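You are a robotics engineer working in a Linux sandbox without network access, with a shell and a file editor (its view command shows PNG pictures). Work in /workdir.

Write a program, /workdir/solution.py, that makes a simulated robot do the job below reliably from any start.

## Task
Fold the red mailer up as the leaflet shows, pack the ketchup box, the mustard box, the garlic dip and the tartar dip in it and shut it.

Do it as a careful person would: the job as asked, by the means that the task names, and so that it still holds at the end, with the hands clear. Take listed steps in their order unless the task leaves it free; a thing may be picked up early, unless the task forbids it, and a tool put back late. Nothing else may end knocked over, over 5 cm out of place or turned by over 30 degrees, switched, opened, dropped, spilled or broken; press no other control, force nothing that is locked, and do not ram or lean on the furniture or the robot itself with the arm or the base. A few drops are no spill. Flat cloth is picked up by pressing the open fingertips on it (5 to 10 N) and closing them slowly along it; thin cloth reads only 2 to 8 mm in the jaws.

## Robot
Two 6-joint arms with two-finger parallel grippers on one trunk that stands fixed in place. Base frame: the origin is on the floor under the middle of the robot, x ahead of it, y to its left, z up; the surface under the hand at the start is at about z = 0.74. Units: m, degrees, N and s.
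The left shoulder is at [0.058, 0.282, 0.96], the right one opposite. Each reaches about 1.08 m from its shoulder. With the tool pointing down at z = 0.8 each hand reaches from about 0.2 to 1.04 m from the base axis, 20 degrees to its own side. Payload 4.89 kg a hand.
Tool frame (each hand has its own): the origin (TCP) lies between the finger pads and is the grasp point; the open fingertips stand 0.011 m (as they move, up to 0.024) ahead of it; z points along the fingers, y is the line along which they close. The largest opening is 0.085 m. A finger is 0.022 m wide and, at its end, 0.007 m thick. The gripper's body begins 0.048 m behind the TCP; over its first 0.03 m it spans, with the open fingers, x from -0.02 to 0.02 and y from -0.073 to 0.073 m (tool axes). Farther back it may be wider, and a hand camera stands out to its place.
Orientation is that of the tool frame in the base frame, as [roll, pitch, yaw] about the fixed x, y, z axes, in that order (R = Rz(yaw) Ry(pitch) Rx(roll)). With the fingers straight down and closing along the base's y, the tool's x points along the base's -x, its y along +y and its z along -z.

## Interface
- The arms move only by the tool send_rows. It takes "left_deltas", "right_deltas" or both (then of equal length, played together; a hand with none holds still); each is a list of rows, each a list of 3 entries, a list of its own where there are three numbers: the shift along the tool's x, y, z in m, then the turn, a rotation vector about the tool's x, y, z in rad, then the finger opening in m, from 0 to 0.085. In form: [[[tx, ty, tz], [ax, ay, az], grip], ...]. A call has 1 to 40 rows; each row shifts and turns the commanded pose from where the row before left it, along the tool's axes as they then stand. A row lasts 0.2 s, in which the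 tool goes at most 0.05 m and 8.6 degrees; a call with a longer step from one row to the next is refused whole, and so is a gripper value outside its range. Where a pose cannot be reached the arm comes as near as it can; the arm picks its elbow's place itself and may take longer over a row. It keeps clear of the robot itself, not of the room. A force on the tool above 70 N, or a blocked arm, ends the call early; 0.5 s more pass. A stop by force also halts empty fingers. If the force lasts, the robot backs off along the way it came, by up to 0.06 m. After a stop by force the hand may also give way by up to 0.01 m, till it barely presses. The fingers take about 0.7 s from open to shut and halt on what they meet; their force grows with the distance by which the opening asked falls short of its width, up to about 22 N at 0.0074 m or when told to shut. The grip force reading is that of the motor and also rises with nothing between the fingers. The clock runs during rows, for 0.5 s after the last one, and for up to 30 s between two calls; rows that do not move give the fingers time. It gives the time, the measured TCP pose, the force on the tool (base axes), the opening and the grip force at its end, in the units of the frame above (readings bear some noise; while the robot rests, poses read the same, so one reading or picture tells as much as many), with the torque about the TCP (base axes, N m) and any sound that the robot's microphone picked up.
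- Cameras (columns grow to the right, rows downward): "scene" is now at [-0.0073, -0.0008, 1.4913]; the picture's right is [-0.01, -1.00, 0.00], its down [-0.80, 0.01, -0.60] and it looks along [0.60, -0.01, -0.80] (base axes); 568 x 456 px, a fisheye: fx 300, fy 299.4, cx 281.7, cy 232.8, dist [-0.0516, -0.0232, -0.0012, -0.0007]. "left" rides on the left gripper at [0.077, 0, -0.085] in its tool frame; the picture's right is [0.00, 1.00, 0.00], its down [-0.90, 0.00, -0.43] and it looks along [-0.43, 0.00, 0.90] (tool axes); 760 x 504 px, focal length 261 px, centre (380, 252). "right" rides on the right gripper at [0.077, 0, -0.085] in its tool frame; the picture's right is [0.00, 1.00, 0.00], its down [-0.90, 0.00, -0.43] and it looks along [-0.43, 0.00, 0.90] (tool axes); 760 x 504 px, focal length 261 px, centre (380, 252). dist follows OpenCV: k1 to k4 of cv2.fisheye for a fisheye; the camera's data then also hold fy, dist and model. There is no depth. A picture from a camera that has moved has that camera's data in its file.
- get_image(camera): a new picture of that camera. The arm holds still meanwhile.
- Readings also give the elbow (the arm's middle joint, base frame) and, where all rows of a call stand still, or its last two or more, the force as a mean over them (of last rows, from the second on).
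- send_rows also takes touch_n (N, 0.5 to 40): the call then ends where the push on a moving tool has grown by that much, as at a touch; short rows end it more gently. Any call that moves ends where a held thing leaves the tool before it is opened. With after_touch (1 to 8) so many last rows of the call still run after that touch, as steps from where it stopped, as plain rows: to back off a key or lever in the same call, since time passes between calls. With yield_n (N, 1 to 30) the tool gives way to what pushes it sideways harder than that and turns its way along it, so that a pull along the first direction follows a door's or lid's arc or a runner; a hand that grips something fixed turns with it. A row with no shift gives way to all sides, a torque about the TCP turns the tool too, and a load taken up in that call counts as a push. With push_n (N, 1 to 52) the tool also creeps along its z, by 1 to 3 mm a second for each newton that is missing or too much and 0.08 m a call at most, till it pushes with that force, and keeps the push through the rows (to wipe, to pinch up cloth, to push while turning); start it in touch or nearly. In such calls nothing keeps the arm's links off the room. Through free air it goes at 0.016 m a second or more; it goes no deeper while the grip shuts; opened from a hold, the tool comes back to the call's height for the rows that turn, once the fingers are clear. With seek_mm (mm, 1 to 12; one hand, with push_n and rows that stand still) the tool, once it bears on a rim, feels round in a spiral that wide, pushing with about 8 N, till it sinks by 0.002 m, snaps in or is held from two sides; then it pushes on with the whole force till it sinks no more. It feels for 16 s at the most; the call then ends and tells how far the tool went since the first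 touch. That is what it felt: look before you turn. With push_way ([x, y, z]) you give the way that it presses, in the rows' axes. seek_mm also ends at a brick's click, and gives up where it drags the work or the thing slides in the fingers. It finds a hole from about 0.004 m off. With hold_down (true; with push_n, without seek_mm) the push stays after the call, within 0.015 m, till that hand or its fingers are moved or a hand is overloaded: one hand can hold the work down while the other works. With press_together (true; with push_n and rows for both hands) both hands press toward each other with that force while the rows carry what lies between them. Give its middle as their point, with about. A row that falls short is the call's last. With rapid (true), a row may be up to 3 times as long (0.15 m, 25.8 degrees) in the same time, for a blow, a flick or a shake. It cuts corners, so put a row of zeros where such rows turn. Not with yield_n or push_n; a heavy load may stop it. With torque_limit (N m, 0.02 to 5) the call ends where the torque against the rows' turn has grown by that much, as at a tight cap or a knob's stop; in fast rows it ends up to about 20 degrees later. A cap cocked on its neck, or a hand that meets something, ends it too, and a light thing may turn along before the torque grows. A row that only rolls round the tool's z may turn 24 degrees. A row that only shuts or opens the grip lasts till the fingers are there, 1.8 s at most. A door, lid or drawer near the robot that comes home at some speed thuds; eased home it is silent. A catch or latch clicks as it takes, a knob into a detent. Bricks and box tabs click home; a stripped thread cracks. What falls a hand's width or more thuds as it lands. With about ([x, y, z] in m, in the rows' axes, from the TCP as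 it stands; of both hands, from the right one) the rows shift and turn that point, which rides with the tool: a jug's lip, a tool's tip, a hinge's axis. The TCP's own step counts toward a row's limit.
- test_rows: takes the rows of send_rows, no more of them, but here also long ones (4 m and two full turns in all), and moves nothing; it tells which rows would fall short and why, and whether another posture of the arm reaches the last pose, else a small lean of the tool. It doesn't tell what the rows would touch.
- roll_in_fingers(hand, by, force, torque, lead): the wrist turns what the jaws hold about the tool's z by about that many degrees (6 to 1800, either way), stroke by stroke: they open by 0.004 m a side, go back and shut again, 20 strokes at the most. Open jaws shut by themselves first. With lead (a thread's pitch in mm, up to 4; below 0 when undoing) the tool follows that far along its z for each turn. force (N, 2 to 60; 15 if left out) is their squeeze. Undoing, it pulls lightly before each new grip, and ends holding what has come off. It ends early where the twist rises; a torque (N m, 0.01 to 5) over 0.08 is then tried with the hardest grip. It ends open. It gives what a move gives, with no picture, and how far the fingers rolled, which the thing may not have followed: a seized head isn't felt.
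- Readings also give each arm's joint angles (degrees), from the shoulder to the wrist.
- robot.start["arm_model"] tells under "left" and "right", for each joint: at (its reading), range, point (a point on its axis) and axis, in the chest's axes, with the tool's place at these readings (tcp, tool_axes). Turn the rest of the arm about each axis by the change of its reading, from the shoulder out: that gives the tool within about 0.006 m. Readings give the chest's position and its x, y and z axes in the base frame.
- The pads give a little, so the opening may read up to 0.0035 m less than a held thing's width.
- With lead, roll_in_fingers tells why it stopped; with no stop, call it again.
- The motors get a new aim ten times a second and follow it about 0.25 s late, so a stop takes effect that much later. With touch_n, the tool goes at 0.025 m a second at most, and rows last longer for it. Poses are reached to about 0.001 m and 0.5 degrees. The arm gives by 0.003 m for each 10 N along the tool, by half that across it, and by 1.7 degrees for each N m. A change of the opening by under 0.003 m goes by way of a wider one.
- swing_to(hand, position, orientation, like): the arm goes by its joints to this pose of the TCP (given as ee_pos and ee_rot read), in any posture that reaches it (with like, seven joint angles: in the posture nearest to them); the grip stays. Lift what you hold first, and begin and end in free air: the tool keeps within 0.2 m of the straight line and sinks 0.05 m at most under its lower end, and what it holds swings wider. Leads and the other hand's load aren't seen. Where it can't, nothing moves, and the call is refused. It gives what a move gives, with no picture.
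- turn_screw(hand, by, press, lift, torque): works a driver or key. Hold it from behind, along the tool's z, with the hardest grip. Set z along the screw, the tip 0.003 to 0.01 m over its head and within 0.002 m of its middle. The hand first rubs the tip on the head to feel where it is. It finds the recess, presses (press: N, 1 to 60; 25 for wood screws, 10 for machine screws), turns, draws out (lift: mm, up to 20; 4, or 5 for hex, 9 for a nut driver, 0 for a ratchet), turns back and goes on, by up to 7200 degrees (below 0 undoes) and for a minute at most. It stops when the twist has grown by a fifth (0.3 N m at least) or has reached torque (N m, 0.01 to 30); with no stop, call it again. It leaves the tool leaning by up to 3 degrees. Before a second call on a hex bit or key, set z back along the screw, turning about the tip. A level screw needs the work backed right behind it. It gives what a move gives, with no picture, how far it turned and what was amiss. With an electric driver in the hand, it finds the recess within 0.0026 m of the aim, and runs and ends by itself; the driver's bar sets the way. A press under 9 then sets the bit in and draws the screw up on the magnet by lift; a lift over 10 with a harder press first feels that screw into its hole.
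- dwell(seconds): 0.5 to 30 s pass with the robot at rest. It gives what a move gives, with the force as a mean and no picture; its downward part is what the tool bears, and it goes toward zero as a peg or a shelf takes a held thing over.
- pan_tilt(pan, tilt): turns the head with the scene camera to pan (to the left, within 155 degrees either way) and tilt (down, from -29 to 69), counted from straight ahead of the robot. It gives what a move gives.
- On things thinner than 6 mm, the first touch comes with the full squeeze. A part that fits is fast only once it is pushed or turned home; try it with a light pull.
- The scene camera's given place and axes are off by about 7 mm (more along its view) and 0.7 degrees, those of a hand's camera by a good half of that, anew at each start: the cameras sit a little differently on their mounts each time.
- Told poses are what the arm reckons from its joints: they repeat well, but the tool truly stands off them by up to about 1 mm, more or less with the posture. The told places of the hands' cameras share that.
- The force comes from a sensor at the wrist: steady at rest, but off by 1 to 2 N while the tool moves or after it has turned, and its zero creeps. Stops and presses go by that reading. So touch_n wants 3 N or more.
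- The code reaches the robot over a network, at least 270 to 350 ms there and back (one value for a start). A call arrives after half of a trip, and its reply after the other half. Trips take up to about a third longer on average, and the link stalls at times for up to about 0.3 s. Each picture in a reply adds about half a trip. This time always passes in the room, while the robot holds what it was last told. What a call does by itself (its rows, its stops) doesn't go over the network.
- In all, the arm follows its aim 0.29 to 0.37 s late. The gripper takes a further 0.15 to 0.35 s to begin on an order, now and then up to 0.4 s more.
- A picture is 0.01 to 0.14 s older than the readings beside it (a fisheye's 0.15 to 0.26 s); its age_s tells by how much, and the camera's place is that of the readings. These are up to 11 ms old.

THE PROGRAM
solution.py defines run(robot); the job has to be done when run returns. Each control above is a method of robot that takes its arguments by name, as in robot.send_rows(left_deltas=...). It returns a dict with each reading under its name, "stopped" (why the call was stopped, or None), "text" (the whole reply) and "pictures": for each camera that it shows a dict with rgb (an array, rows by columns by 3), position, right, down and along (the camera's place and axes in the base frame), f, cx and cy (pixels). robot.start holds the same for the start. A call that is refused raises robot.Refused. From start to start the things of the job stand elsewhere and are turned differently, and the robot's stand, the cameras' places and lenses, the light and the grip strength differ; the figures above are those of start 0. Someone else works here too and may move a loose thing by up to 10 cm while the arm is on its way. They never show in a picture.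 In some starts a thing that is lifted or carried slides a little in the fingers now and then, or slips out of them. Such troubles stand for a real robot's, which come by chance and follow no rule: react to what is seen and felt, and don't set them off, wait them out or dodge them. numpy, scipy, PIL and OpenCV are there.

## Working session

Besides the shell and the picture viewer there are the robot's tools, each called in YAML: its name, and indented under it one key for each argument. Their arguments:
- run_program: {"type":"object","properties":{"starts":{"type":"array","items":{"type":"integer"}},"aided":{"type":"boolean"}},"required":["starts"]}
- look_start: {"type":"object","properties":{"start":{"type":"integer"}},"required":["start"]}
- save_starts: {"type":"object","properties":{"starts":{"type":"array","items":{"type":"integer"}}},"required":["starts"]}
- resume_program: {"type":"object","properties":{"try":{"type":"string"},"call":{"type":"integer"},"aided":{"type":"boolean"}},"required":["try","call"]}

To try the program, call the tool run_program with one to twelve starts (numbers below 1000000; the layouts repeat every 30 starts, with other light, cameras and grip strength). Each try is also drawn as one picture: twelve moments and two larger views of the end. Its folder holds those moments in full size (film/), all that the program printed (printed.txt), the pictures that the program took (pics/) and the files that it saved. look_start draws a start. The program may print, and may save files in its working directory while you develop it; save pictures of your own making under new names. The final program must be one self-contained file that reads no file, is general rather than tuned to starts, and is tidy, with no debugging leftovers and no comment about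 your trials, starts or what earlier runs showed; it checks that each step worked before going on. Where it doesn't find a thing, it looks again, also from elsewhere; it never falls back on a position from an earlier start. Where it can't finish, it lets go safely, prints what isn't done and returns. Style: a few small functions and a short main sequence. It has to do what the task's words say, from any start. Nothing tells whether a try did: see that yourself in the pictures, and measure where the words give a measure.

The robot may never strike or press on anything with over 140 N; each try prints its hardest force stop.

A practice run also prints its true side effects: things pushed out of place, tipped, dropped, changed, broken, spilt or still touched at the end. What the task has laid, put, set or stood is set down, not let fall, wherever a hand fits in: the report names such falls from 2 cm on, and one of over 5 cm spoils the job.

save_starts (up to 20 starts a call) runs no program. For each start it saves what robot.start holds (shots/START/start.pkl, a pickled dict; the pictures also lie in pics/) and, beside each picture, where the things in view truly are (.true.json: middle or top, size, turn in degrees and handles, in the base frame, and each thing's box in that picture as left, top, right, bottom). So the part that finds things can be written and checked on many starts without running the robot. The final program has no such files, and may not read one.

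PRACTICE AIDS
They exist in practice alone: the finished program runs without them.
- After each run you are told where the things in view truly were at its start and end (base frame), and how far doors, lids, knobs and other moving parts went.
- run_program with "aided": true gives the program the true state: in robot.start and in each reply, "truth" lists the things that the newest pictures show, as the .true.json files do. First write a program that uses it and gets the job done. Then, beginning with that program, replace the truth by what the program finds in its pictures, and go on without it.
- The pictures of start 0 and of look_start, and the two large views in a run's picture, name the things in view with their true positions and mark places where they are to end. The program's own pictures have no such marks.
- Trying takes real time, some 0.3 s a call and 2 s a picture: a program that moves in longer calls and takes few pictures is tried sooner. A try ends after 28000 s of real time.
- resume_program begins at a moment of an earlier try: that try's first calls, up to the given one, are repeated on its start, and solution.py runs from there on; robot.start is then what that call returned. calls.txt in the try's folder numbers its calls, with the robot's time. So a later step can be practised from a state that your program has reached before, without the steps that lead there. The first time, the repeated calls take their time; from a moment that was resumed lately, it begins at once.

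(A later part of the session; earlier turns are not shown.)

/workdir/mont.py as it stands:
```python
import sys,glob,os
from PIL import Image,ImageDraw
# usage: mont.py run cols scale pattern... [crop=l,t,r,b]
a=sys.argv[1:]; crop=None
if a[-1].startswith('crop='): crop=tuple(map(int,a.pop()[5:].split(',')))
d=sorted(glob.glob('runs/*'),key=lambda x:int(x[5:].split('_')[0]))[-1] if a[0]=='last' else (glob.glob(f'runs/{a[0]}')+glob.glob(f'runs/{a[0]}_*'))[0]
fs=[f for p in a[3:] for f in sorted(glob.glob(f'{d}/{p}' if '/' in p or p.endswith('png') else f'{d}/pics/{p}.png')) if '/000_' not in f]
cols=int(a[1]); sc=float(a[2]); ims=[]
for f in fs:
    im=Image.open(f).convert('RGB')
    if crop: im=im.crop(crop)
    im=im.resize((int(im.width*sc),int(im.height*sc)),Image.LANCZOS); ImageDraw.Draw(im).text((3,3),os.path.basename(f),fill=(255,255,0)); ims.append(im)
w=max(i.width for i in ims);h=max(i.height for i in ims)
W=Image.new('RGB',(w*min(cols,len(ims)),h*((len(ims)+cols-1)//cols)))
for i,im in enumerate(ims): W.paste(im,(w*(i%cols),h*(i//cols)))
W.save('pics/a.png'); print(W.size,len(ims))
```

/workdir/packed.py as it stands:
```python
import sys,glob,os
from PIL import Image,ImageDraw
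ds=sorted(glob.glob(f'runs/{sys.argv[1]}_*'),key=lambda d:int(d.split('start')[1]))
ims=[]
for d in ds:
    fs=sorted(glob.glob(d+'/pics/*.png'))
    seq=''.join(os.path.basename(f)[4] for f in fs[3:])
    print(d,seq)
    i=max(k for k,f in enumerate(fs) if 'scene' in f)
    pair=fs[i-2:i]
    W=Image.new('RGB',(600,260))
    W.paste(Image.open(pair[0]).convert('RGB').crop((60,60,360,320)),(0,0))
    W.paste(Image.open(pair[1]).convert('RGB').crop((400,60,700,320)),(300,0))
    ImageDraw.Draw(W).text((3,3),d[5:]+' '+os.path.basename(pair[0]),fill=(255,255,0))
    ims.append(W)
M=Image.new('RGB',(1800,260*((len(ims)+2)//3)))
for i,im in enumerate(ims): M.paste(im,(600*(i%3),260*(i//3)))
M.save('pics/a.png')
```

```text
truly, at the end (base frame, m): red mailer middle [0.607, 0.283, 0.741], turned -91.0 degrees; ketchup box middle [0.604, 0.217, 0.753], turned 178.0 degrees; red mailer right wall top middle [0.606, 0.178, 0.811], turned to 87.8 degrees (shut 90.0, open 0.0); red mailer left wall top middle [0.609, 0.388, 0.811], turned to 86.6 degrees (shut 90.0, open 0.0); red mailer right front ear middle [0.566, 0.178, 0.777], turned to 89.5 degrees (shut 90.0, open 0.0); red mailer left front ear middle [0.57, 0.389, 0.777], turned to 89.5 degrees (shut 90.0, open 0.0); red mailer right lid wing middle [0.613, 0.185, 0.783], turned to 89.1 degrees (shut 90.0, open 0.0); red mailer left lid wing middle [0.616, 0.38, 0.784], turned to 89.1 degrees (shut 90.0, open 0.0); red mailer right outer wall middle [0.606, 0.174, 0.776], turned to 89.6 degrees (shut 90.0, open 0.0); red mailer left outer wall middle [0.609, 0.391, 0.776], turned to 89.6 degrees (shut 90.0, open 0.0); red mailer right inner wall middle [0.606, 0.181, 0.777], turned to 91.7 degrees (shut 90.0,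 open 0.0); red mailer left inner wall middle [0.609, 0.384, 0.777], turned to 92.8 degrees (shut 90.0, open 0.0); red mailer lid middle [0.615, 0.283, 0.81], turned to 95.9 degrees (shut 90.0, open 0.0); red mailer tuck flap middle [0.547, 0.284, 0.778], turned to 82.8 degrees (shut 90.0, open 0.0); red mailer front wall middle [0.538, 0.284, 0.776], turned to 84.7 degrees (shut 90.0, open 0.0); red mailer back wall middle [0.677, 0.282, 0.776], turned to 84.7 degrees (shut 90.0, open 0.0)
truly, parts that move: red mailer left front ear turns from 90 (shut) to 0 (open) degrees: -0 at the start, -75.5 to 162.4 on the way, 89.5 at the end; red mailer left outer wall turns from 90 (shut) to 0 (open) degrees: 0 at the start, 0 to 90 on the way, 89.6 at the end; red mailer front wall turns from 90 (shut) to 0 (open) degrees: 0 at the start, 0 to 160.8 on the way, 84.7 at the end; red mailer left wall top turns from 90 (shut) to 0 (open) degrees: 0 at the start, -2.8 to 98 on the way, 86.6 at the end; red mailer left inner wall turns from 90 (shut) to 0 (open) degrees: 0 at the start, 0 to 110 on the way, 92.8 at the end; red mailer left back ear turns from 90 (shut) to 0 (open) degrees: 0 at the start, -30.2 to 159 on the way, 89.6 at the end; red mailer back wall turns from 90 (shut) to 0 (open) degrees: -0 at the start, -0 to 148.9 on the way, 84.7 at the end; red mailer right front ear turns from 90 (shut) to 0 (open) degrees: -0 at the start, -71.7 to 161.1 on the way, 89.5 at the end
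The mailer is folded, packed and shut.

start 120: the program ran to its end; ended at 763 s after 360 calls; force stops 0; side effects: none; picture: runs/090_start120/film.png
truly, at the start (base frame, m): red mailer middle [0.433, 0.233, 0.741], turned -67.0 degrees; ketchup box middle [0.551, -0.333, 0.758], turned -118.0 degrees; red mailer inside top [0.436, 0.235, 0.743], turned -67.0 degrees; mustard box middle [0.481, -0.285, 0.758], turned -118.0 degrees; garlic dip middle [0.616, -0.214, 0.758], turned 152.0 degrees; tartar dip middle [0.541, -0.176, 0.758], turned 152.0 degrees; red mailer back wall middle [0.525, 0.273, 0.741], turned to -0.0 degrees (shut 90.0, open 0.0); red mailer lid middle [0.616, 0.313, 0.741], turned to 0.0 degrees (shut 90.0, open 0.0); red mailer right back ear middle [0.578, 0.149, 0.741], turned to 0.0 degrees (shut 90.0, open 0.0); red mailer right lid wing middle [0.667, 0.2, 0.741], turned to 0.0 degrees (shut 90.0, open 0.0); red mailer right outer wall middle [0.49, 0.102, 0.741], turned to 0.0 degrees (shut 90.0, open 0.0); red mailer tuck flap middle [0.704, 0.351, 0.741], turned to -0.0 degrees (shut 90.0, open 0.0); red mailer right wall top middle [0.505, 0.067, 0.741], turned to 0.0 degrees (shut 90.0, open 0.0); red mailer left back ear middle [0.47, 0.396, 0.741], turned to 0.0 degrees (shut 90.0, open 0.0); red mailer left lid wing middle [0.568, 0.426, 0.741], turned to 0.0 degrees (shut 90.0, open 0.0); teal t-shirt middle [0.461, -0.569, 0.784], its own corners (two of the hem, then the upper outer ends) [[0.473, -0.638, 0.741], [0.469, -0.428, 0.749], [0.522, -0.515, 0.741], [0.512, -0.554, 0.741]], the middle of its top edge [0.534, -0.499, 0.741], 14% lying open
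truly, at the end (base frame, m): red mailer middle [0.612, 0.243, 0.741], turned -92.0 degrees; red mailer left wall top middle [0.617, 0.348, 0.811], turned to 87.9 degrees (shut 90.0, open 0.0); red mailer right wall top middle [0.608, 0.138, 0.811], turned to 88.1 degrees (shut 90.0, open 0.0); red mailer left front ear middle [0.577, 0.35, 0.777], turned to 89.5 degrees (shut 90.0, open 0.0); red mailer right front ear middle [0.569, 0.14, 0.777], turned to 89.5 degrees (shut 90.0, open 0.0); red mailer left lid wing middle [0.623, 0.34, 0.783], turned to 89.1 degrees (shut 90.0, open 0.0); red mailer left outer wall middle [0.617, 0.352, 0.776], turned to 89.6 degrees (shut 90.0, open 0.0); red mailer right lid wing middle [0.616, 0.146, 0.783], turned to 89.1 degrees (shut 90.0, open 0.0); red mailer right outer wall middle [0.608, 0.135, 0.776], turned to 89.6 degrees (shut 90.0, open 0.0); red mailer left inner wall middle [0.616, 0.345, 0.777], turned to 91.5 degrees (shut 90.0, open 0.0); red mailer right inner wall middle [0.608, 0.142, 0.777], turned to 91.3 degrees (shut 90.0, open 0.0); red mailer lid middle [0.62, 0.243, 0.809], turned to 96.1 degrees (shut 90.0, open 0.0); red mailer tuck flap middle [0.552, 0.246, 0.777], turned to 82.6 degrees (shut 90.0, open 0.0); red mailer front wall middle [0.543, 0.246, 0.776], turned to 85.1 degrees (shut 90.0, open 0.0); red mailer back wall middle [0.682, 0.24, 0.776], turned to 84.7 degrees (shut 90.0, open 0.0); mailer leaflet middle [0.818, -0.097, 0.873], turned -88.0 degrees
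truly, parts that move: red mailer back wall turns from 90 (shut) to 0 (open) degrees: -0 at the start, -0 to 149.4 on the way, 84.7 at the end; red mailer lid turns from 90 (shut) to 0 (open) degrees: 0 at the start, -37.8 to 96.1 on the way, 96.1 at the end; red mailer right back ear turns from 90 (shut) to 0 (open) degrees: 0 at the start, -32.1 to 155.8 on the way, 89.6 at the end; red mailer right lid wing turns from 90 (shut) to 0 (open) degrees: 0 at the start, -0.3 to 92.9 on the way, 89.1 at the end; red mailer right outer wall turns from 90 (shut) to 0 (open) degrees: 0 at the start, 0 to 91.6 on the way, 89.6 at the end; red mailer tuck flap turns from 90 (shut) to 0 (open) degrees: -0 at the start, -0 to 99.5 on the way, 82.6 at the end; red mailer right wall top turns from 90 (shut) to 0 (open) degrees: 0 at the start, -2.6 to 89.2 on the way, 88.1 at the end; red mailer left back ear turns from 90 (shut) to 0 (open) degrees: 0 at the start, -32.1 to 163 on the way, 89.6 at the end
The mailer is folded, packed and shut.

start 121: the program ran to its end; ended at 797 s after 366 calls; force stops 0; side effects: none; picture: runs/090_start121/film.png
truly, at the start (base frame, m): red mailer middle [0.41, 0.349, 0.741], turned -108.0 degrees; ketchup box middle [0.442, -0.162, 0.758], turned -165.0 degrees; red mailer inside top [0.414, 0.348, 0.743], turned -108.0 degrees; mustard box middle [0.43, -0.077, 0.758], turned -165.0 degrees; garlic dip middle [0.573, -0.13, 0.758], turned 105.0 degrees; tartar dip middle [0.552, -0.049, 0.758], turned 105.0 degrees; sampler tray middle [0.495, -0.107, 0.748], turned 105.0 degrees; red mailer left back ear middle [0.546, 0.448, 0.741], turned to 0.0 degrees (shut 90.0, open 0.0); red mailer left lid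 wing middle [0.64, 0.406, 0.741], turned to 0.0 degrees (shut 90.0, open 0.0); mailer leaflet middle [0.775, -0.1, 0.873], turned -88.0 degrees; red mailer left wall top middle [0.465, 0.522, 0.741], turned to 0.0 degrees (shut 90.0, open 0.0); red mailer left outer wall middle [0.454, 0.486, 0.741], turned to 0.0 degrees (shut 90.0, open 0.0); red mailer left inner wall middle [0.476, 0.557, 0.741], turned to 0.0 degrees (shut 90.0, open 0.0); red mailer back wall middle [0.507, 0.319, 0.741], turned to -0.0 degrees (shut 90.0, open 0.0); red mailer lid middle [0.601, 0.289, 0.741], turned to 0.0 degrees (shut 90.0, open 0.0); red mailer tuck flap middle [0.693, 0.26, 0.741], turned to -0.0 degrees (shut 90.0, open 0.0)
truly, at the end (base frame, m): red mailer middle [0.611, 0.305, 0.741], turned -92.0 degrees; red mailer right wall top middle [0.607, 0.2, 0.811], turned to 88.4 degrees (shut 90.0, open 0.0); red mailer left wall top middle [0.615, 0.41, 0.811], turned to 84.9 degrees (shut 90.0, open 0.0); red mailer right front ear middle [0.567, 0.201, 0.777], turned to 89.5 degrees (shut 90.0, open 0.0); red mailer left front ear middle [0.575, 0.411, 0.777], turned to 89.5 degrees (shut 90.0, open 0.0); red mailer right lid wing middle [0.614, 0.207, 0.784], turned to 89.1 degrees (shut 90.0, open 0.0); red mailer right outer wall middle [0.606, 0.196, 0.776], turned to 89.6 degrees (shut 90.0, open 0.0); red mailer left lid wing middle [0.621, 0.402, 0.784], turned to 89.1 degrees (shut 90.0, open 0.0); red mailer left outer wall middle [0.615, 0.413, 0.776], turned to 89.6 degrees (shut 90.0, open 0.0); red mailer right inner wall middle [0.607, 0.204, 0.777], turned to 91.0 degrees (shut 90.0, open 0.0); red mailer left inner wall middle [0.614, 0.406, 0.777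], turned to 94.5 degrees (shut 90.0, open 0.0); red mailer lid middle [0.618, 0.305, 0.81], turned to 95.7 degrees (shut 90.0, open 0.0); red mailer tuck flap middle [0.55, 0.307, 0.778], turned to 83.0 degrees (shut 90.0, open 0.0); red mailer front wall middle [0.541, 0.307, 0.776], turned to 85.4 degrees (shut 90.0, open 0.0); red mailer back wall middle [0.68, 0.302, 0.776], turned to 84.7 degrees (shut 90.0, open 0.0); sampler tray middle [0.495, -0.107, 0.748], turned 105.0 degrees
truly, parts that move: red mailer left back ear turns from 90 (shut) to 0 (open) degrees: 0 at the start, -32.2 to 161.9 on the way, 89.6 at the end; red mailer left lid wing turns from 90 (shut) to 0 (open) degrees: 0 at the start, -0.1 to 91.7 on the way, 89.1 at the end; red mailer left wall top turns from 90 (shut) to 0 (open) degrees: 0 at the start, -2.5 to 99 on the way, 84.9 at the end; red mailer left outer wall turns from 90 (shut) to 0 (open) degrees: 0 at the start, -0.1 to 90.3 on the way, 89.6 at the end; red mailer left inner wall turns from 90 (shut) to 0 (open) degrees: 0 at the start, 0 to 105.1 on the way, 94.5 at the end; red mailer back wall turns from 90 (shut) to 0 (open) degrees: -0 at the start, -0 to 149.4 on the way, 84.7 at the end; red mailer lid turns from 90 (shut) to 0 (open) degrees: 0 at the start, -38.3 to 95.7 on the way, 95.7 at the end; red mailer tuck flap turns from 90 (shut) to 0 (open) degrees: -0 at the start, -0 to 98.3 on the way, 83 at the end
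The mailer is folded, packed and shut.

start 122: the program ran to its end; ended at 769 s after 366 calls; force stops 0; side effects: none; picture: runs/090_start122/film.png
truly, at the start (base frame, m): red mailer middle [0.381, 0.187, 0.741], turned -90.0 degrees; ketchup box middle [0.465, -0.179, 0.758], turned 32.0 degrees; red mailer inside top [0.385, 0.186, 0.743], turned -90.0 degrees; mustard box middle [0.502, -0.257, 0.758], turned 32.0 degrees; garlic dip middle [0.35, -0.249, 0.758], turned -58.0 degrees; tartar dip middle [0.394, -0.32, 0.758], turned -58.0 degrees; red mailer right lid wing middle [0.583, 0.063, 0.741], turned to 0.0 degrees (shut 90.0, open 0.0); red mailer lid middle [0.582, 0.186, 0.741], turned to 0.0 degrees (shut 90.0, open 0.0); red mailer right back ear middle [0.481, 0.051, 0.741], turned to 0.0 degrees (shut 90.0, open 0.0); red mailer back wall middle [0.482, 0.186, 0.741], turned to -0.0 degrees (shut 90.0, open 0.0); red mailer tuck flap middle [0.678, 0.186, 0.741], turned to -0.0 degrees (shut 90.0, open 0.0); mailer leaflet middle [0.718, -0.28, 0.873], turned -87.0 degrees; red mailer right outer wall middle [0.381, 0.044, 0.741], turned to 0.0 degrees (shut 90.0, open 0.0); red mailer right wall top middle [0.381, 0.006, 0.741], turned to 0.0 degrees (shut 90.0, open 0.0); red mailer left lid wing middle [0.583, 0.309, 0.741], turned to 0.0 degrees (shut 90.0, open 0.0); red mailer right inner wall middle [0.381, -0.032, 0.741], turned to 0.0 degrees (shut 90.0, open 0.0)
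truly, at the end (base frame, m): red mailer middle [0.607, 0.226, 0.741], turned -92.0 degrees; red mailer left wall top middle [0.61, 0.331, 0.811], turned to 87.4 degrees (shut 90.0, open 0.0); red mailer right wall top middle [0.603, 0.12, 0.811], turned to 87.4 degrees (shut 90.0, open 0.0); red mailer left front ear middle [0.571, 0.332, 0.777], turned to 89.5 degrees (shut 90.0, open 0.0); red mailer right front ear middle [0.564, 0.122, 0.777], turned to 89.5 degrees (shut 90.0, open 0.0); red mailer left lid wing middle [0.617, 0.323, 0.783], turned to 89.1 degrees (shut 90.0, open 0.0); red mailer right lid wing middle [0.611, 0.128, 0.783], turned to 88.8 degrees (shut 90.0, open 0.0); red mailer left outer wall middle [0.61, 0.334, 0.776], turned to 89.6 degrees (shut 90.0, open 0.0); red mailer right outer wall middle [0.603, 0.117, 0.776], turned to 89.6 degrees (shut 90.0, open 0.0); red mailer left inner wall middle [0.61, 0.327, 0.777], turned to 92.0 degrees (shut 90.0, open 0.0); red mailer right inner wall middle [0.603, 0.124, 0.777], turned to 92.3 degrees (shut 90.0, open 0.0); red mailer lid middle [0.615, 0.225, 0.809], turned to 96.2 degrees (shut 90.0, open 0.0); red mailer tuck flap middle [0.547, 0.227, 0.777], turned to 82.5 degrees (shut 90.0, open 0.0); red mailer front wall middle [0.537, 0.228, 0.776], turned to 84.9 degrees (shut 90.0, open 0.0); red mailer back wall middle [0.676, 0.223, 0.776], turned to 84.6 degrees (shut 90.0, open 0.0); sampler tray middle [0.431, -0.248, 0.748], turned -58.0 degrees
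truly, parts that move: red mailer right lid wing turns from 90 (shut) to 0 (open) degrees: 0 at the start, 0 to 92.4 on the way, 88.8 at the end; red mailer lid turns from 90 (shut) to 0 (open) degrees: 0 at the start, -37.3 to 96.2 on the way, 96.2 at the end; red mailer right back ear turns from 90 (shut) to 0 (open) degrees: 0 at the start, -24.4 to 156.4 on the way, 89.5 at the end; red mailer back wall turns from 90 (shut) to 0 (open) degrees: -0 at the start, -0 to 149.3 on the way, 84.6 at the end; red mailer tuck flap turns from 90 (shut) to 0 (open) degrees: -0 at the start, -0 to 101.9 on the way, 82.5 at the end; red mailer right outer wall turns from 90 (shut) to 0 (open) degrees: 0 at the start, -0.1 to 91.6 on the way, 89.6 at the end; red mailer right wall top turns from 90 (shut) to 0 (open) degrees: 0 at the start, -2.9 to 88.6 on the way, 87.4 at the end; red mailer left lid wing turns from 90 (shut) to 0 (open) degrees: 0 at the start, 0 to 91.7 on the way, 89.1 at the end
The mailer is folded, packed and shut.

start 123: the program ran to its end; ended at 772 s after 362 calls; force stops 0; side effects: none; picture: runs/090_start123/film.png
truly, at the start (base frame, m): red mailer middle [0.518, 0.064, 0.741], turned -40.0 degrees; ketchup box middle [0.488, -0.286, 0.758], turned 152.0 degrees; red mailer inside top [0.521, 0.068, 0.743], turned -40.0 degrees; mustard box middle [0.536, -0.215, 0.758], turned 152.0 degrees; garlic dip middle [0.606, -0.35, 0.758], turned 62.0 degrees; tartar dip middle [0.645, -0.276, 0.758], turned 62.0 degrees; red mailer back wall middle [0.583, 0.142, 0.741], turned to -0.0 degrees (shut 90.0, open 0.0); red mailer right outer wall middle [0.628, -0.027, 0.741], turned to 0.0 degrees (shut 90.0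, open 0.0); teal t-shirt middle [0.511, -0.619, 0.784], its own corners (two of the hem, then the upper outer ends) [[0.523, -0.688, 0.741], [0.519, -0.478, 0.749], [0.572, -0.565, 0.741], [0.562, -0.604, 0.741]], the middle of its top edge [0.584, -0.549, 0.741], 14% lying open; red mailer right back ear middle [0.686, 0.055, 0.741], turned to 0.0 degrees (shut 90.0, open 0.0); sampler tray middle [0.564, -0.281, 0.748], turned 62.0 degrees; red mailer front wall middle [0.454, -0.013, 0.741], turned to 0.0 degrees (shut 90.0, open 0.0); red mailer left outer wall middle [0.408, 0.156, 0.741], turned to 0.0 degrees (shut 90.0, open 0.0); red mailer left back ear middle [0.478, 0.227, 0.741], turned to 0.0 degrees (shut 90.0, open 0.0); red mailer lid middle [0.646, 0.219, 0.741], turned to 0.0 degrees (shut 90.0, open 0.0); red mailer right wall top middle [0.658, -0.051, 0.741], turned to 0.0 degrees (shut 90.0, open 0.0)
truly, at the end (base frame, m): red mailer middle [0.613, 0.219, 0.741], turned -92.0 degrees; ketchup box middle [0.607, 0.152, 0.753], turned 176.0 degrees; red mailer right wall top middle [0.608, 0.113, 0.811], turned to 87.8 degrees (shut 90.0, open 0.0); red mailer left wall top middle [0.617, 0.324, 0.811], turned to 88.1 degrees (shut 90.0, open 0.0); red mailer right front ear middle [0.57, 0.115, 0.777], turned to 89.6 degrees (shut 90.0, open 0.0); red mailer left front ear middle [0.578, 0.325, 0.777], turned to 89.6 degrees (shut 90.0, open 0.0); red mailer right lid wing middle [0.616, 0.121, 0.783], turned to 89.1 degrees (shut 90.0, open 0.0); red mailer right outer wall middle [0.608, 0.11, 0.776], turned to 89.6 degrees (shut 90.0, open 0.0); red mailer left lid wing middle [0.624, 0.316, 0.783], turned to 89.1 degrees (shut 90.0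, open 0.0); red mailer left outer wall middle [0.617, 0.327, 0.776], turned to 89.6 degrees (shut 90.0, open 0.0); red mailer right inner wall middle [0.609, 0.117, 0.777], turned to 91.6 degrees (shut 90.0, open 0.0); red mailer left inner wall middle [0.617, 0.32, 0.777], turned to 91.3 degrees (shut 90.0, open 0.0); red mailer lid middle [0.621, 0.218, 0.809], turned to 96.3 degrees (shut 90.0, open 0.0); red mailer tuck flap middle [0.552, 0.221, 0.777], turned to 82.6 degrees (shut 90.0, open 0.0); red mailer front wall middle [0.544, 0.221, 0.776], turned to 86.2 degrees (shut 90.0, open 0.0); red mailer back wall middle [0.682, 0.216, 0.776], turned to 84.8 degrees (shut 90.0, open 0.0)
truly, parts that move: red mailer back wall turns from 90 (shut) to 0 (open) degrees: -0 at the start, -0 to 149.3 on the way, 84.8 at the end; red mailer right outer wall turns from 90 (shut) to 0 (open) degrees: 0 at the start, -0.1 to 91.2 on the way, 89.6 at the end; red mailer right back ear turns from 90 (shut) to 0 (open) degrees: 0 at the start, -31.9 to 154.8 on the way, 89.6 at the end; red mailer front wall turns from 90 (shut) to 0 (open) degrees: 0 at the start, 0 to 161 on the way, 86.2 at the end; red mailer left outer wall turns from 90 (shut) to 0 (open) degrees: 0 at the start, -0.1 to 90.1 on the way, 89.6 at the end; red mailer left back ear turns from 90 (shut) to 0 (open) degrees: 0 at the start, -31.9 to 162.6 on the way, 89.6 at the end; red mailer lid turns from 90 (shut) to 0 (open) degrees: 0 at the start, -37.2 to 96.3 on the way, 96.3 at the end; red mailer right wall top turns from 90 (shut) to 0 (open) degrees: 0 at the start, -2.4 to 89.1 on the way, 87.8 at the end
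The mailer is folded, packed and shut.

start 124: the program ran to its end; ended at 768 s after 371 calls; force stops 0; side effects: none; picture: runs/090_start124/film.png
truly, at the start (base frame, m): red mailer middle [0.42, 0.186, 0.741], turned -114.0 degrees; ketchup box middle [0.316, -0.241, 0.758], turned 121.0 degrees; red mailer inside top [0.424, 0.184, 0.743], turned -114.0 degrees; mustard box middle [0.394, -0.205, 0.758], turned 121.0 degrees; garlic dip middle [0.385, -0.357, 0.758], turned 31.0 degrees; tartar dip middle [0.456, -0.313, 0.758], turned 31.0 degrees; red mailer lid middle [0.604, 0.105, 0.741], turned to 0.0 degrees (shut 90.0, open 0.0); red mailer back wall middle [0.513, 0.145, 0.741], turned to -0.0 degrees (shut 90.0, open 0.0); red mailer right lid wing middle [0.555, -0.008, 0.741], turned to 0.0 degrees (shut 90.0, open 0.0); red mailer right back ear middle [0.457, 0.022, 0.741], turned to 0.0 degrees (shut 90.0, open 0.0); red mailer tuck flap middle [0.692, 0.066, 0.741], turned to -0.0 degrees (shut 90.0, open 0.0); red mailer left lid wing middle [0.654, 0.217, 0.741], turned to 0.0 degrees (shut 90.0, open 0.0); red mailer left back ear middle [0.566, 0.269, 0.741], turned to 0.0 degrees (shut 90.0, open 0.0); red mailer right outer wall middle [0.363, 0.055, 0.741], turned to 0.0 degrees (shut 90.0, open 0.0); red mailer right wall top middle [0.348, 0.02, 0.741], turned to 0.0 degrees (shut 90.0, open 0.0); mailer leaflet middle [0.764, -0.241, 0.873], turned -91.0 degrees
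truly, at the end (base frame, m): red mailer middle [0.604, 0.221, 0.741], turned -93.0 degrees; ketchup box middle [0.599, 0.155, 0.753], turned 176.0 degrees; red mailer left wall top middle [0.609, 0.326, 0.811], turned to 85.0 degrees (shut 90.0, open 0.0); red mailer right wall top middle [0.599, 0.116, 0.811], turned to 84.9 degrees (shut 90.0, open 0.0); red mailer left front ear middle [0.569, 0.328, 0.777], turned to 89.5 degrees (shut 90.0, open 0.0); red mailer right front ear middle [0.559, 0.118, 0.777], turned to 89.5 degrees (shut 90.0, open 0.0); red mailer left lid wing middle [0.616, 0.318, 0.783], turned to 89.1 degrees (shut 90.0, open 0.0); red mailer left outer wall middle [0.609, 0.329, 0.776], turned to 89.6 degrees (shut 90.0, open 0.0); red mailer left inner wall middle [0.609, 0.322, 0.777], turned to 94.4 degrees (shut 90.0, open 0.0); red mailer right lid wing middle [0.606, 0.123, 0.783], turned to 89.1 degrees (shut 90.0, open 0.0); red mailer right outer wall middle [0.599, 0.113, 0.776], turned to 89.6 degrees (shut 90.0, open 0.0); red mailer right inner wall middle [0.599, 0.12, 0.777], turned to 94.5 degrees (shut 90.0, open 0.0); red mailer lid middle [0.612, 0.221, 0.809], turned to 96.2 degrees (shut 90.0, open 0.0); red mailer tuck flap middle [0.544, 0.224, 0.778], turned to 82.5 degrees (shut 90.0, open 0.0); red mailer front wall middle [0.534, 0.224, 0.776], turned to 84.5 degrees (shut 90.0, open 0.0); red mailer back wall middle [0.674, 0.218, 0.776], turned to 84.5 degrees (shut 90.0, open 0.0)
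truly, parts that move: red mailer lid turns from 90 (shut) to 0 (open) degrees: 0 at the start, -37.7 to 96.2 on the way, 96.2 at the end; red mailer back wall turns from 90 (shut) to 0 (open) degrees: -0 at the start, -0 to 149.1 on the way, 84.5 at the end; red mailer right lid wing turns from 90 (shut) to 0 (open) degrees: 0 at the start, 0 to 92.8 on the way, 89.1 at the end; red mailer right back ear turns from 90 (shut) to 0 (open) degrees: 0 at the start, -31.1 to 155.6 on the way, 89.5 at the end; red mailer tuck flap turns from 90 (shut) to 0 (open) degrees: -0 at the start, -0 to 105 on the way, 82.5 at the end; red mailer left lid wing turns from 90 (shut) to 0 (open) degrees: 0 at the start, -0.1 to 90.5 on the way, 89.1 at the end; red mailer left back ear turns from 90 (shut) to 0 (open) degrees: 0 at the start, -31.1 to 163.3 on the way, 89.5 at the end; red mailer right outer wall turns from 90 (shut) to 0 (open) degrees: 0 at the start, -0.1 to 90.4 on the way, 89.6 at the end
The mailer is folded, packed and shut.

start 125: the program ran to its end; ended at 813 s after 405 calls; force stops 0; side effects: none; picture: runs/090_start125/film.png
truly, at the start (base frame, m): red mailer middle [0.429, 0.349, 0.741], turned -113.0 degrees; ketchup box middle [0.447, -0.158, 0.758], turned -54.0 degrees; red mailer inside top [0.433, 0.348, 0.743], turned -113.0 degrees; mustard box middle [0.372, -0.2, 0.758], turned -54.0 degrees; garlic dip middle [0.37, -0.048, 0.758], turned -144.0 degrees; tartar dip middle [0.302, -0.096, 0.758], turned -144.0 degrees; mailer leaflet middle [0.68, -0.111, 0.873], turned -95.0 degrees; red mailer left lid wing middle [0.663, 0.383, 0.741], turned to 0.0 degrees (shut 90.0, open 0.0); red mailer left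 back ear middle [0.574, 0.434, 0.741], turned to 0.0 degrees (shut 90.0, open 0.0); red mailer lid middle [0.614, 0.27, 0.741], turned to 0.0 degrees (shut 90.0, open 0.0); red mailer tuck flap middle [0.702, 0.233, 0.741], turned to -0.0 degrees (shut 90.0, open 0.0); red mailer back wall middle [0.522, 0.309, 0.741], turned to -0.0 degrees (shut 90.0, open 0.0); red mailer right lid wing middle [0.566, 0.157, 0.741], turned to 0.0 degrees (shut 90.0, open 0.0); sampler tray middle [0.376, -0.129, 0.748], turned -144.0 degrees; red mailer left outer wall middle [0.485, 0.481, 0.741], turned to 0.0 degrees (shut 90.0, open 0.0); red mailer left wall top middle [0.5, 0.515, 0.741], turned to 0.0 degrees (shut 90.0, open 0.0)
truly, at the end (base frame, m): red mailer middle [0.607, 0.332, 0.741], turned -92.0 degrees; red mailer right wall top middle [0.603, 0.227, 0.811], turned to 86.5 degrees (shut 90.0, open 0.0); red mailer left wall top middle [0.612, 0.437, 0.811], turned to 88.3 degrees (shut 90.0, open 0.0); red mailer right front ear middle [0.563, 0.229, 0.777], turned to 89.5 degrees (shut 90.0, open 0.0); red mailer left front ear middle [0.572, 0.439, 0.777], turned to 89.5 degrees (shut 90.0, open 0.0); red mailer right lid wing middle [0.61, 0.235, 0.783], turned to 89.0 degrees (shut 90.0, open 0.0); red mailer right outer wall middle [0.603, 0.224, 0.776], turned to 89.6 degrees (shut 90.0, open 0.0); red mailer left lid wing middle [0.618, 0.429, 0.783], turned to 89.1 degrees (shut 90.0, open 0.0); red mailer right inner wall middle [0.603, 0.231, 0.777], turned to 93.0 degrees (shut 90.0, open 0.0); red mailer left outer wall middle [0.612, 0.441, 0.776], turned to 89.6 degrees (shut 90.0, open 0.0); red mailer left inner wall middle [0.611, 0.434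, 0.777], turned to 91.1 degrees (shut 90.0, open 0.0); red mailer lid middle [0.615, 0.332, 0.809], turned to 96.1 degrees (shut 90.0, open 0.0); red mailer tuck flap middle [0.547, 0.335, 0.778], turned to 82.6 degrees (shut 90.0, open 0.0); red mailer front wall middle [0.538, 0.335, 0.776], turned to 84.8 degrees (shut 90.0, open 0.0); red mailer back wall middle [0.677, 0.329, 0.776], turned to 84.6 degrees (shut 90.0, open 0.0); mailer leaflet middle [0.683, -0.11, 0.873], turned -95.0 degrees
truly, parts that move: red mailer left lid wing turns from 90 (shut) to 0 (open) degrees: 0 at the start, 0 to 92.8 on the way, 89.1 at the end; red mailer left back ear turns from 90 (shut) to 0 (open) degrees: 0 at the start, -32.4 to 159.4 on the way, 89.6 at the end; red mailer lid turns from 90 (shut) to 0 (open) degrees: 0 at the start, -36.9 to 96.1 on the way, 96.1 at the end; red mailer tuck flap turns from 90 (shut) to 0 (open) degrees: -0 at the start, -0 to 97.9 on the way, 82.6 at the end; red mailer back wall turns from 90 (shut) to 0 (open) degrees: -0 at the start, -0 to 149.5 on the way, 84.6 at the end; red mailer right lid wing turns from 90 (shut) to 0 (open) degrees: 0 at the start, -0.1 to 91.1 on the way, 89 at the end; red mailer left outer wall turns from 90 (shut) to 0 (open) degrees: 0 at the start, 0 to 90.1 on the way, 89.6 at the end; red mailer left wall top turns from 90 (shut) to 0 (open) degrees: 0 at the start, -2.5 to 98.4 on the way, 88.3 at the end
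The mailer is folded, packed and shut.
```

```bash
cd /workdir && python packed.py 090 && cp pics/a.png pics/b.png && ls runs/090_start118/film; for s in 115 116 118 125; do echo == $s; python replay.py 090_start$s 2>&1 | cut -c1-150 | grep -E "False|seat|roll" ; done
```

```text
runs/090_start114 slrsslrlrlrlrsllrllrrlrrlrllrrlrllrllrllrrlrrlrrlrrlrllrrrrlrlrrrrlrlrrrrlrlrrrrlrlrslrllrrlr
runs/090_start115 slrsslrsslrlrlrlrsllrllrrlrrlrllrrlrllrllrllrrlrrlrrlrrlrllrrrrlrlrrrrlrlrrrrlrlrrrrlrlrslrllrrlr
runs/090_start116 slrsslrlrlrlrsllrllrrlrrlrllrrlrllrllrllrrlrrlrrlrrlrllrrrrrlrlrrrrrrlrlrrrrlrlrrrrlrlrslrllrrlr
runs/090_start117 slrsslrlrlrlrsllrllrrlrrlrllrrlrllrllrllrrlrrlrrlrrlrllrrrrrlrlrrrrrrlrlrrrrlrlrrrrlrlrslrllrrlr
runs/090_start118 slrsslrsslrsslrlrlrlrsllrllrrlrrlrllrrlrllrllrllrrlrrlrrlrrlrllrrrrlrlrrrrrlrlrrrrlrlrrrrlrlrslrllrrlr
runs/090_start119 slrsslrlrlrlrsllrllrrlrrlrllrrlrllrllrllrrlrrlrrlrrlrllrrrrrlrlrrrrrrlrlrrrrlrlrrrrlrlrslrllrrlr
runs/090_start120 slrsslrlrlrlrsllrllrrlrrlrllrrlrllrllrllrrlrrlrrlrrlrllrrrrlrlrrrrlrlrrrrlrlrrrrlrlrslrllrrlr
runs/090_start121 slrsslrlrlrlrsllrllrrlrrlrllrrlrllrllrllrrlrrlrrlrrlrllrrrrrlrlrrrrrlrlrrrrlrlrrrrlrlrslrllrrlr
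runs/090_start122 slrsslrlrlrlrsllrllrrlrrlrllrrlrllrllrllrrlrrlrrlrrlrllrrrrlrlrrrrlrlrrrrrlrlrrrrlrlrslrllrrlr
runs/090_start123 slrsslrlrlrlrsllrllrrlrrlrllrrlrllrllrllrrlrrlrrlrrlrllrrrrlrlrrrrlrlrrrrlrlrrrrlrlrslrllrrlr
runs/090_start124 slrsslrlrlrlrsllrllrrlrrlrllrrlrllrllrllrrlrrlrrlrrlrllrrrrrlrlrrrrrrlrlrrrrlrlrrrrlrlrslrllrrlr
runs/090_start125 slrsslrlrlrlrsllrllrrlrrlrllrrlrllrllrllrrlrrlrrlrrlrllrrrrlrrrrlrrrrlrlrrrrrlrlrrrrrlrlrrrrlrlrslrllrrlr
00_0s.png
01_31s.png
02_58s.png
03_88s.png
04_124s.png
05_183s.png
06_294s.png
07_415s.png
08_541s.png
09_636s.png
10_719s.png
11_803s.png
== 115
213 roll_side ag0.94 True [(458.7), (220.6), (2.0)] {'left outer': 90, 'left top': 81, 'left inner': 99, 'front': 86, 'back': 85, 'lid': -19}
268 roll_side ag0.90 True [(460.4), (220.9), (1.5)] {'right outer': 90, 'right top': 81, 'right inner': 99, 'front': 86, 'back': 85, 'lid': -18}
276 seat_side ag0.92 True [(460.5), (221.1), (1.6)] {'left outer': 90, 'left top': 87, 'left inner': 93, 'back': 85, 'lid': -18}
285 seat_side ag0.95 True [(460.8), (221.1), (1.6)] {'right outer': 89, 'right top': 87, 'right inner': 93, 'back': 85, 'lid': -18}
== 116
202 roll_side ag0.89 True [(451.3), (251.8), (2.1)] {'left outer': 90, 'left top': 81, 'left inner': 99, 'front': 94, 'back': 85, 'lid': -18}
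257 roll_side ag0.94 True [(451.8), (253.5), (2.4)] {'right outer': 89, 'right top': 81, 'right inner': 99, 'front': 93, 'back': 85, 'lid': -18}
266 seat_side ag0.93 True [(451.8), (253.3), (2.5)] {'left outer': 90, 'left top': 87, 'left inner': 93, 'back': 85, 'lid': -18}
274 seat_side ag0.94 True [(451.9), (253.3), (2.5)] {'right outer': 89, 'right top': 87, 'right inner': 93, 'back': 85, 'lid': -18}
== 118
216 roll_side ag0.95 True [(509.7), (288.0), (4.9)] {'left outer': 90, 'left top': 81, 'left inner': 99, 'front': 93, 'back': 84, 'lid': -17}
272 roll_side ag0.92 True [(509.0), (290.6), (5.1)] {'right outer': 89, 'right top': 81, 'right inner': 99, 'front': 93, 'back': 85, 'lid': -18}
280 seat_side ag0.92 True [(508.9), (290.6), (5.1)] {'left outer': 90, 'left top': 87, 'left inner': 93, 'back': 85, 'lid': -18}
289 seat_side ag0.96 True [(509.0), (290.5), (5.2)] {'right outer': 89, 'right top': 87, 'right inner': 93, 'back': 85, 'lid': -18}
== 125
197 roll_side ag0.97 True [(473.5), (326.6), (1.0)] {'left outer': 89, 'left top': 81, 'left inner': 99, 'front': 93, 'back': 85, 'lid': -18}
255 roll_side ag0.96 True [(475.8), (330.4), (1.2)] {'right outer': 89, 'right top': 81, 'right inner': 99, 'front': 85, 'back': 85, 'lid': -19}
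263 seat_side ag0.96 True [(475.9), (330.5), (1.2)] {'left outer': 89, 'left top': 86, 'left inner': 93, 'back': 86, 'lid': -19}
272 seat_side ag0.97 True [(476.1), (330.8), (1.3)] {'right outer': 89, 'right top': 87, 'right inner': 93, 'back': 86, 'lid': -19}
```

View /workdir/pics/b.png

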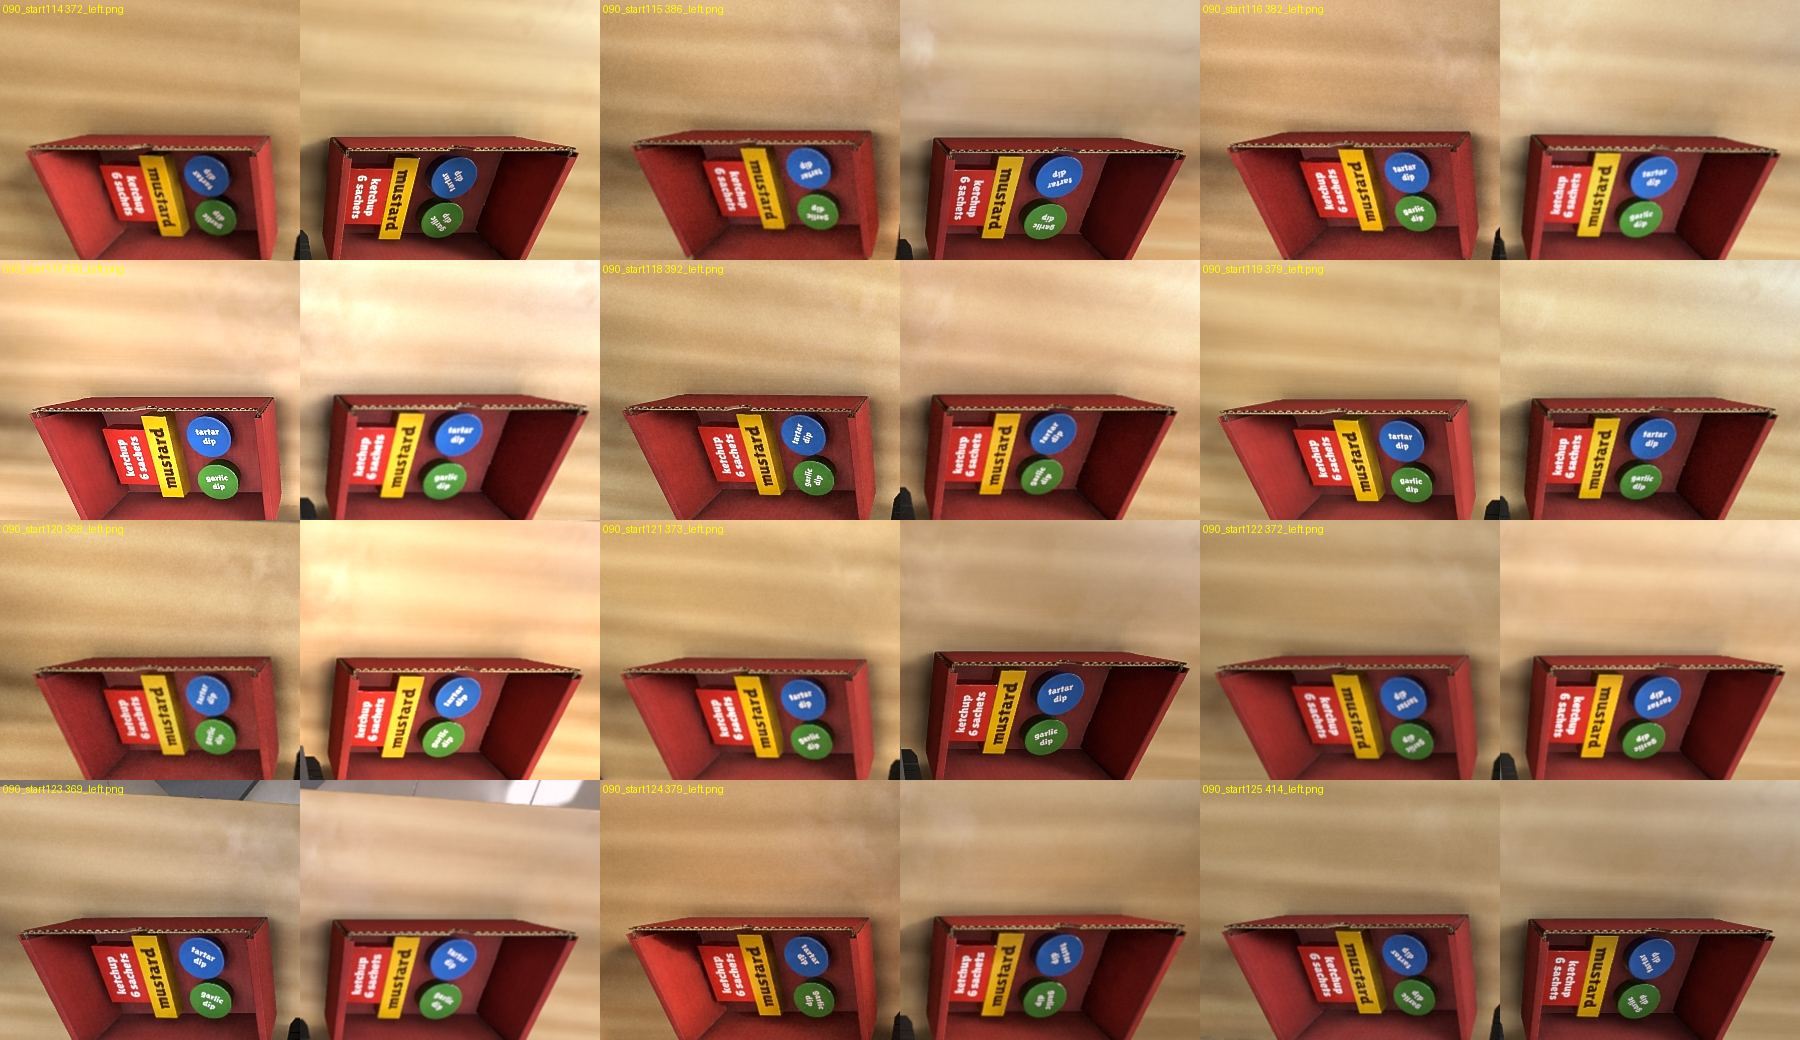

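View /workdir/runs/090_start118/film.png

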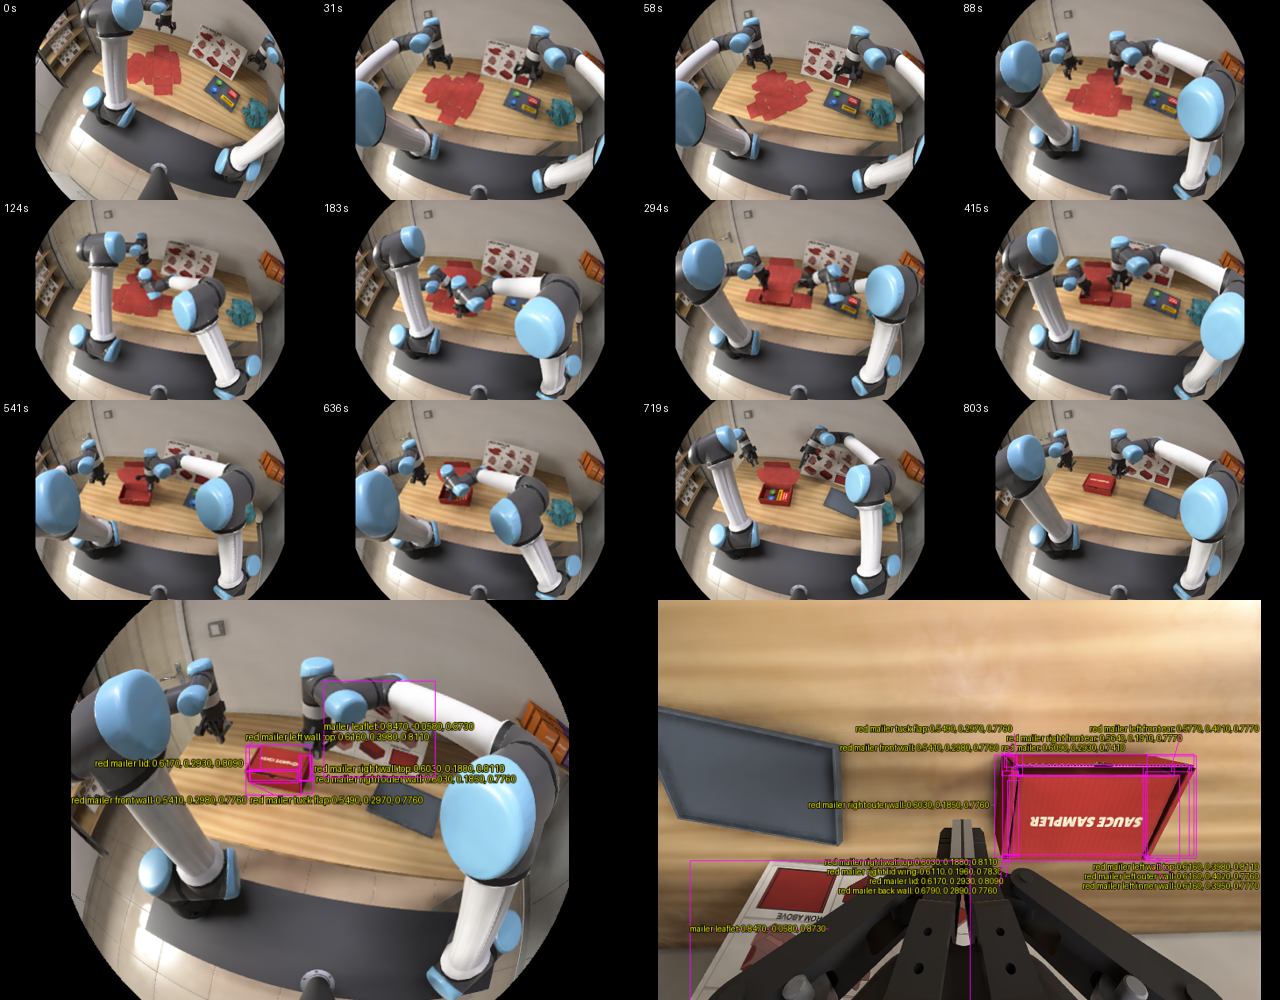

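```bash
cd /workdir && ls runs/090_start125/pics/*.png | sed -n 60,78p | xargs -n1 basename | tr '\n' ' '; python mont.py 090_start125 4 0.6 $(ls runs/090_start125/pics/*.png | sed -n 60,76p | grep right | xargs -n1 basename | sed 's/.png//'); cmp solution.py runs/090_start125/solution.py && echo same; grep -n -E "open\(|truth|pickle|imwrite|\.save" solution.py
```

```text
275_right.png 277_right.png 280_right.png 293_left.png 294_right.png 296_right.png 298_right.png 301_right.png 309_left.png 310_right.png 312_right.png 314_right.png 317_right.png 323_left.png 324_right.png 333_left.png 334_right.png 336_right.png 338_right.png (1824, 1208) 13
same
```

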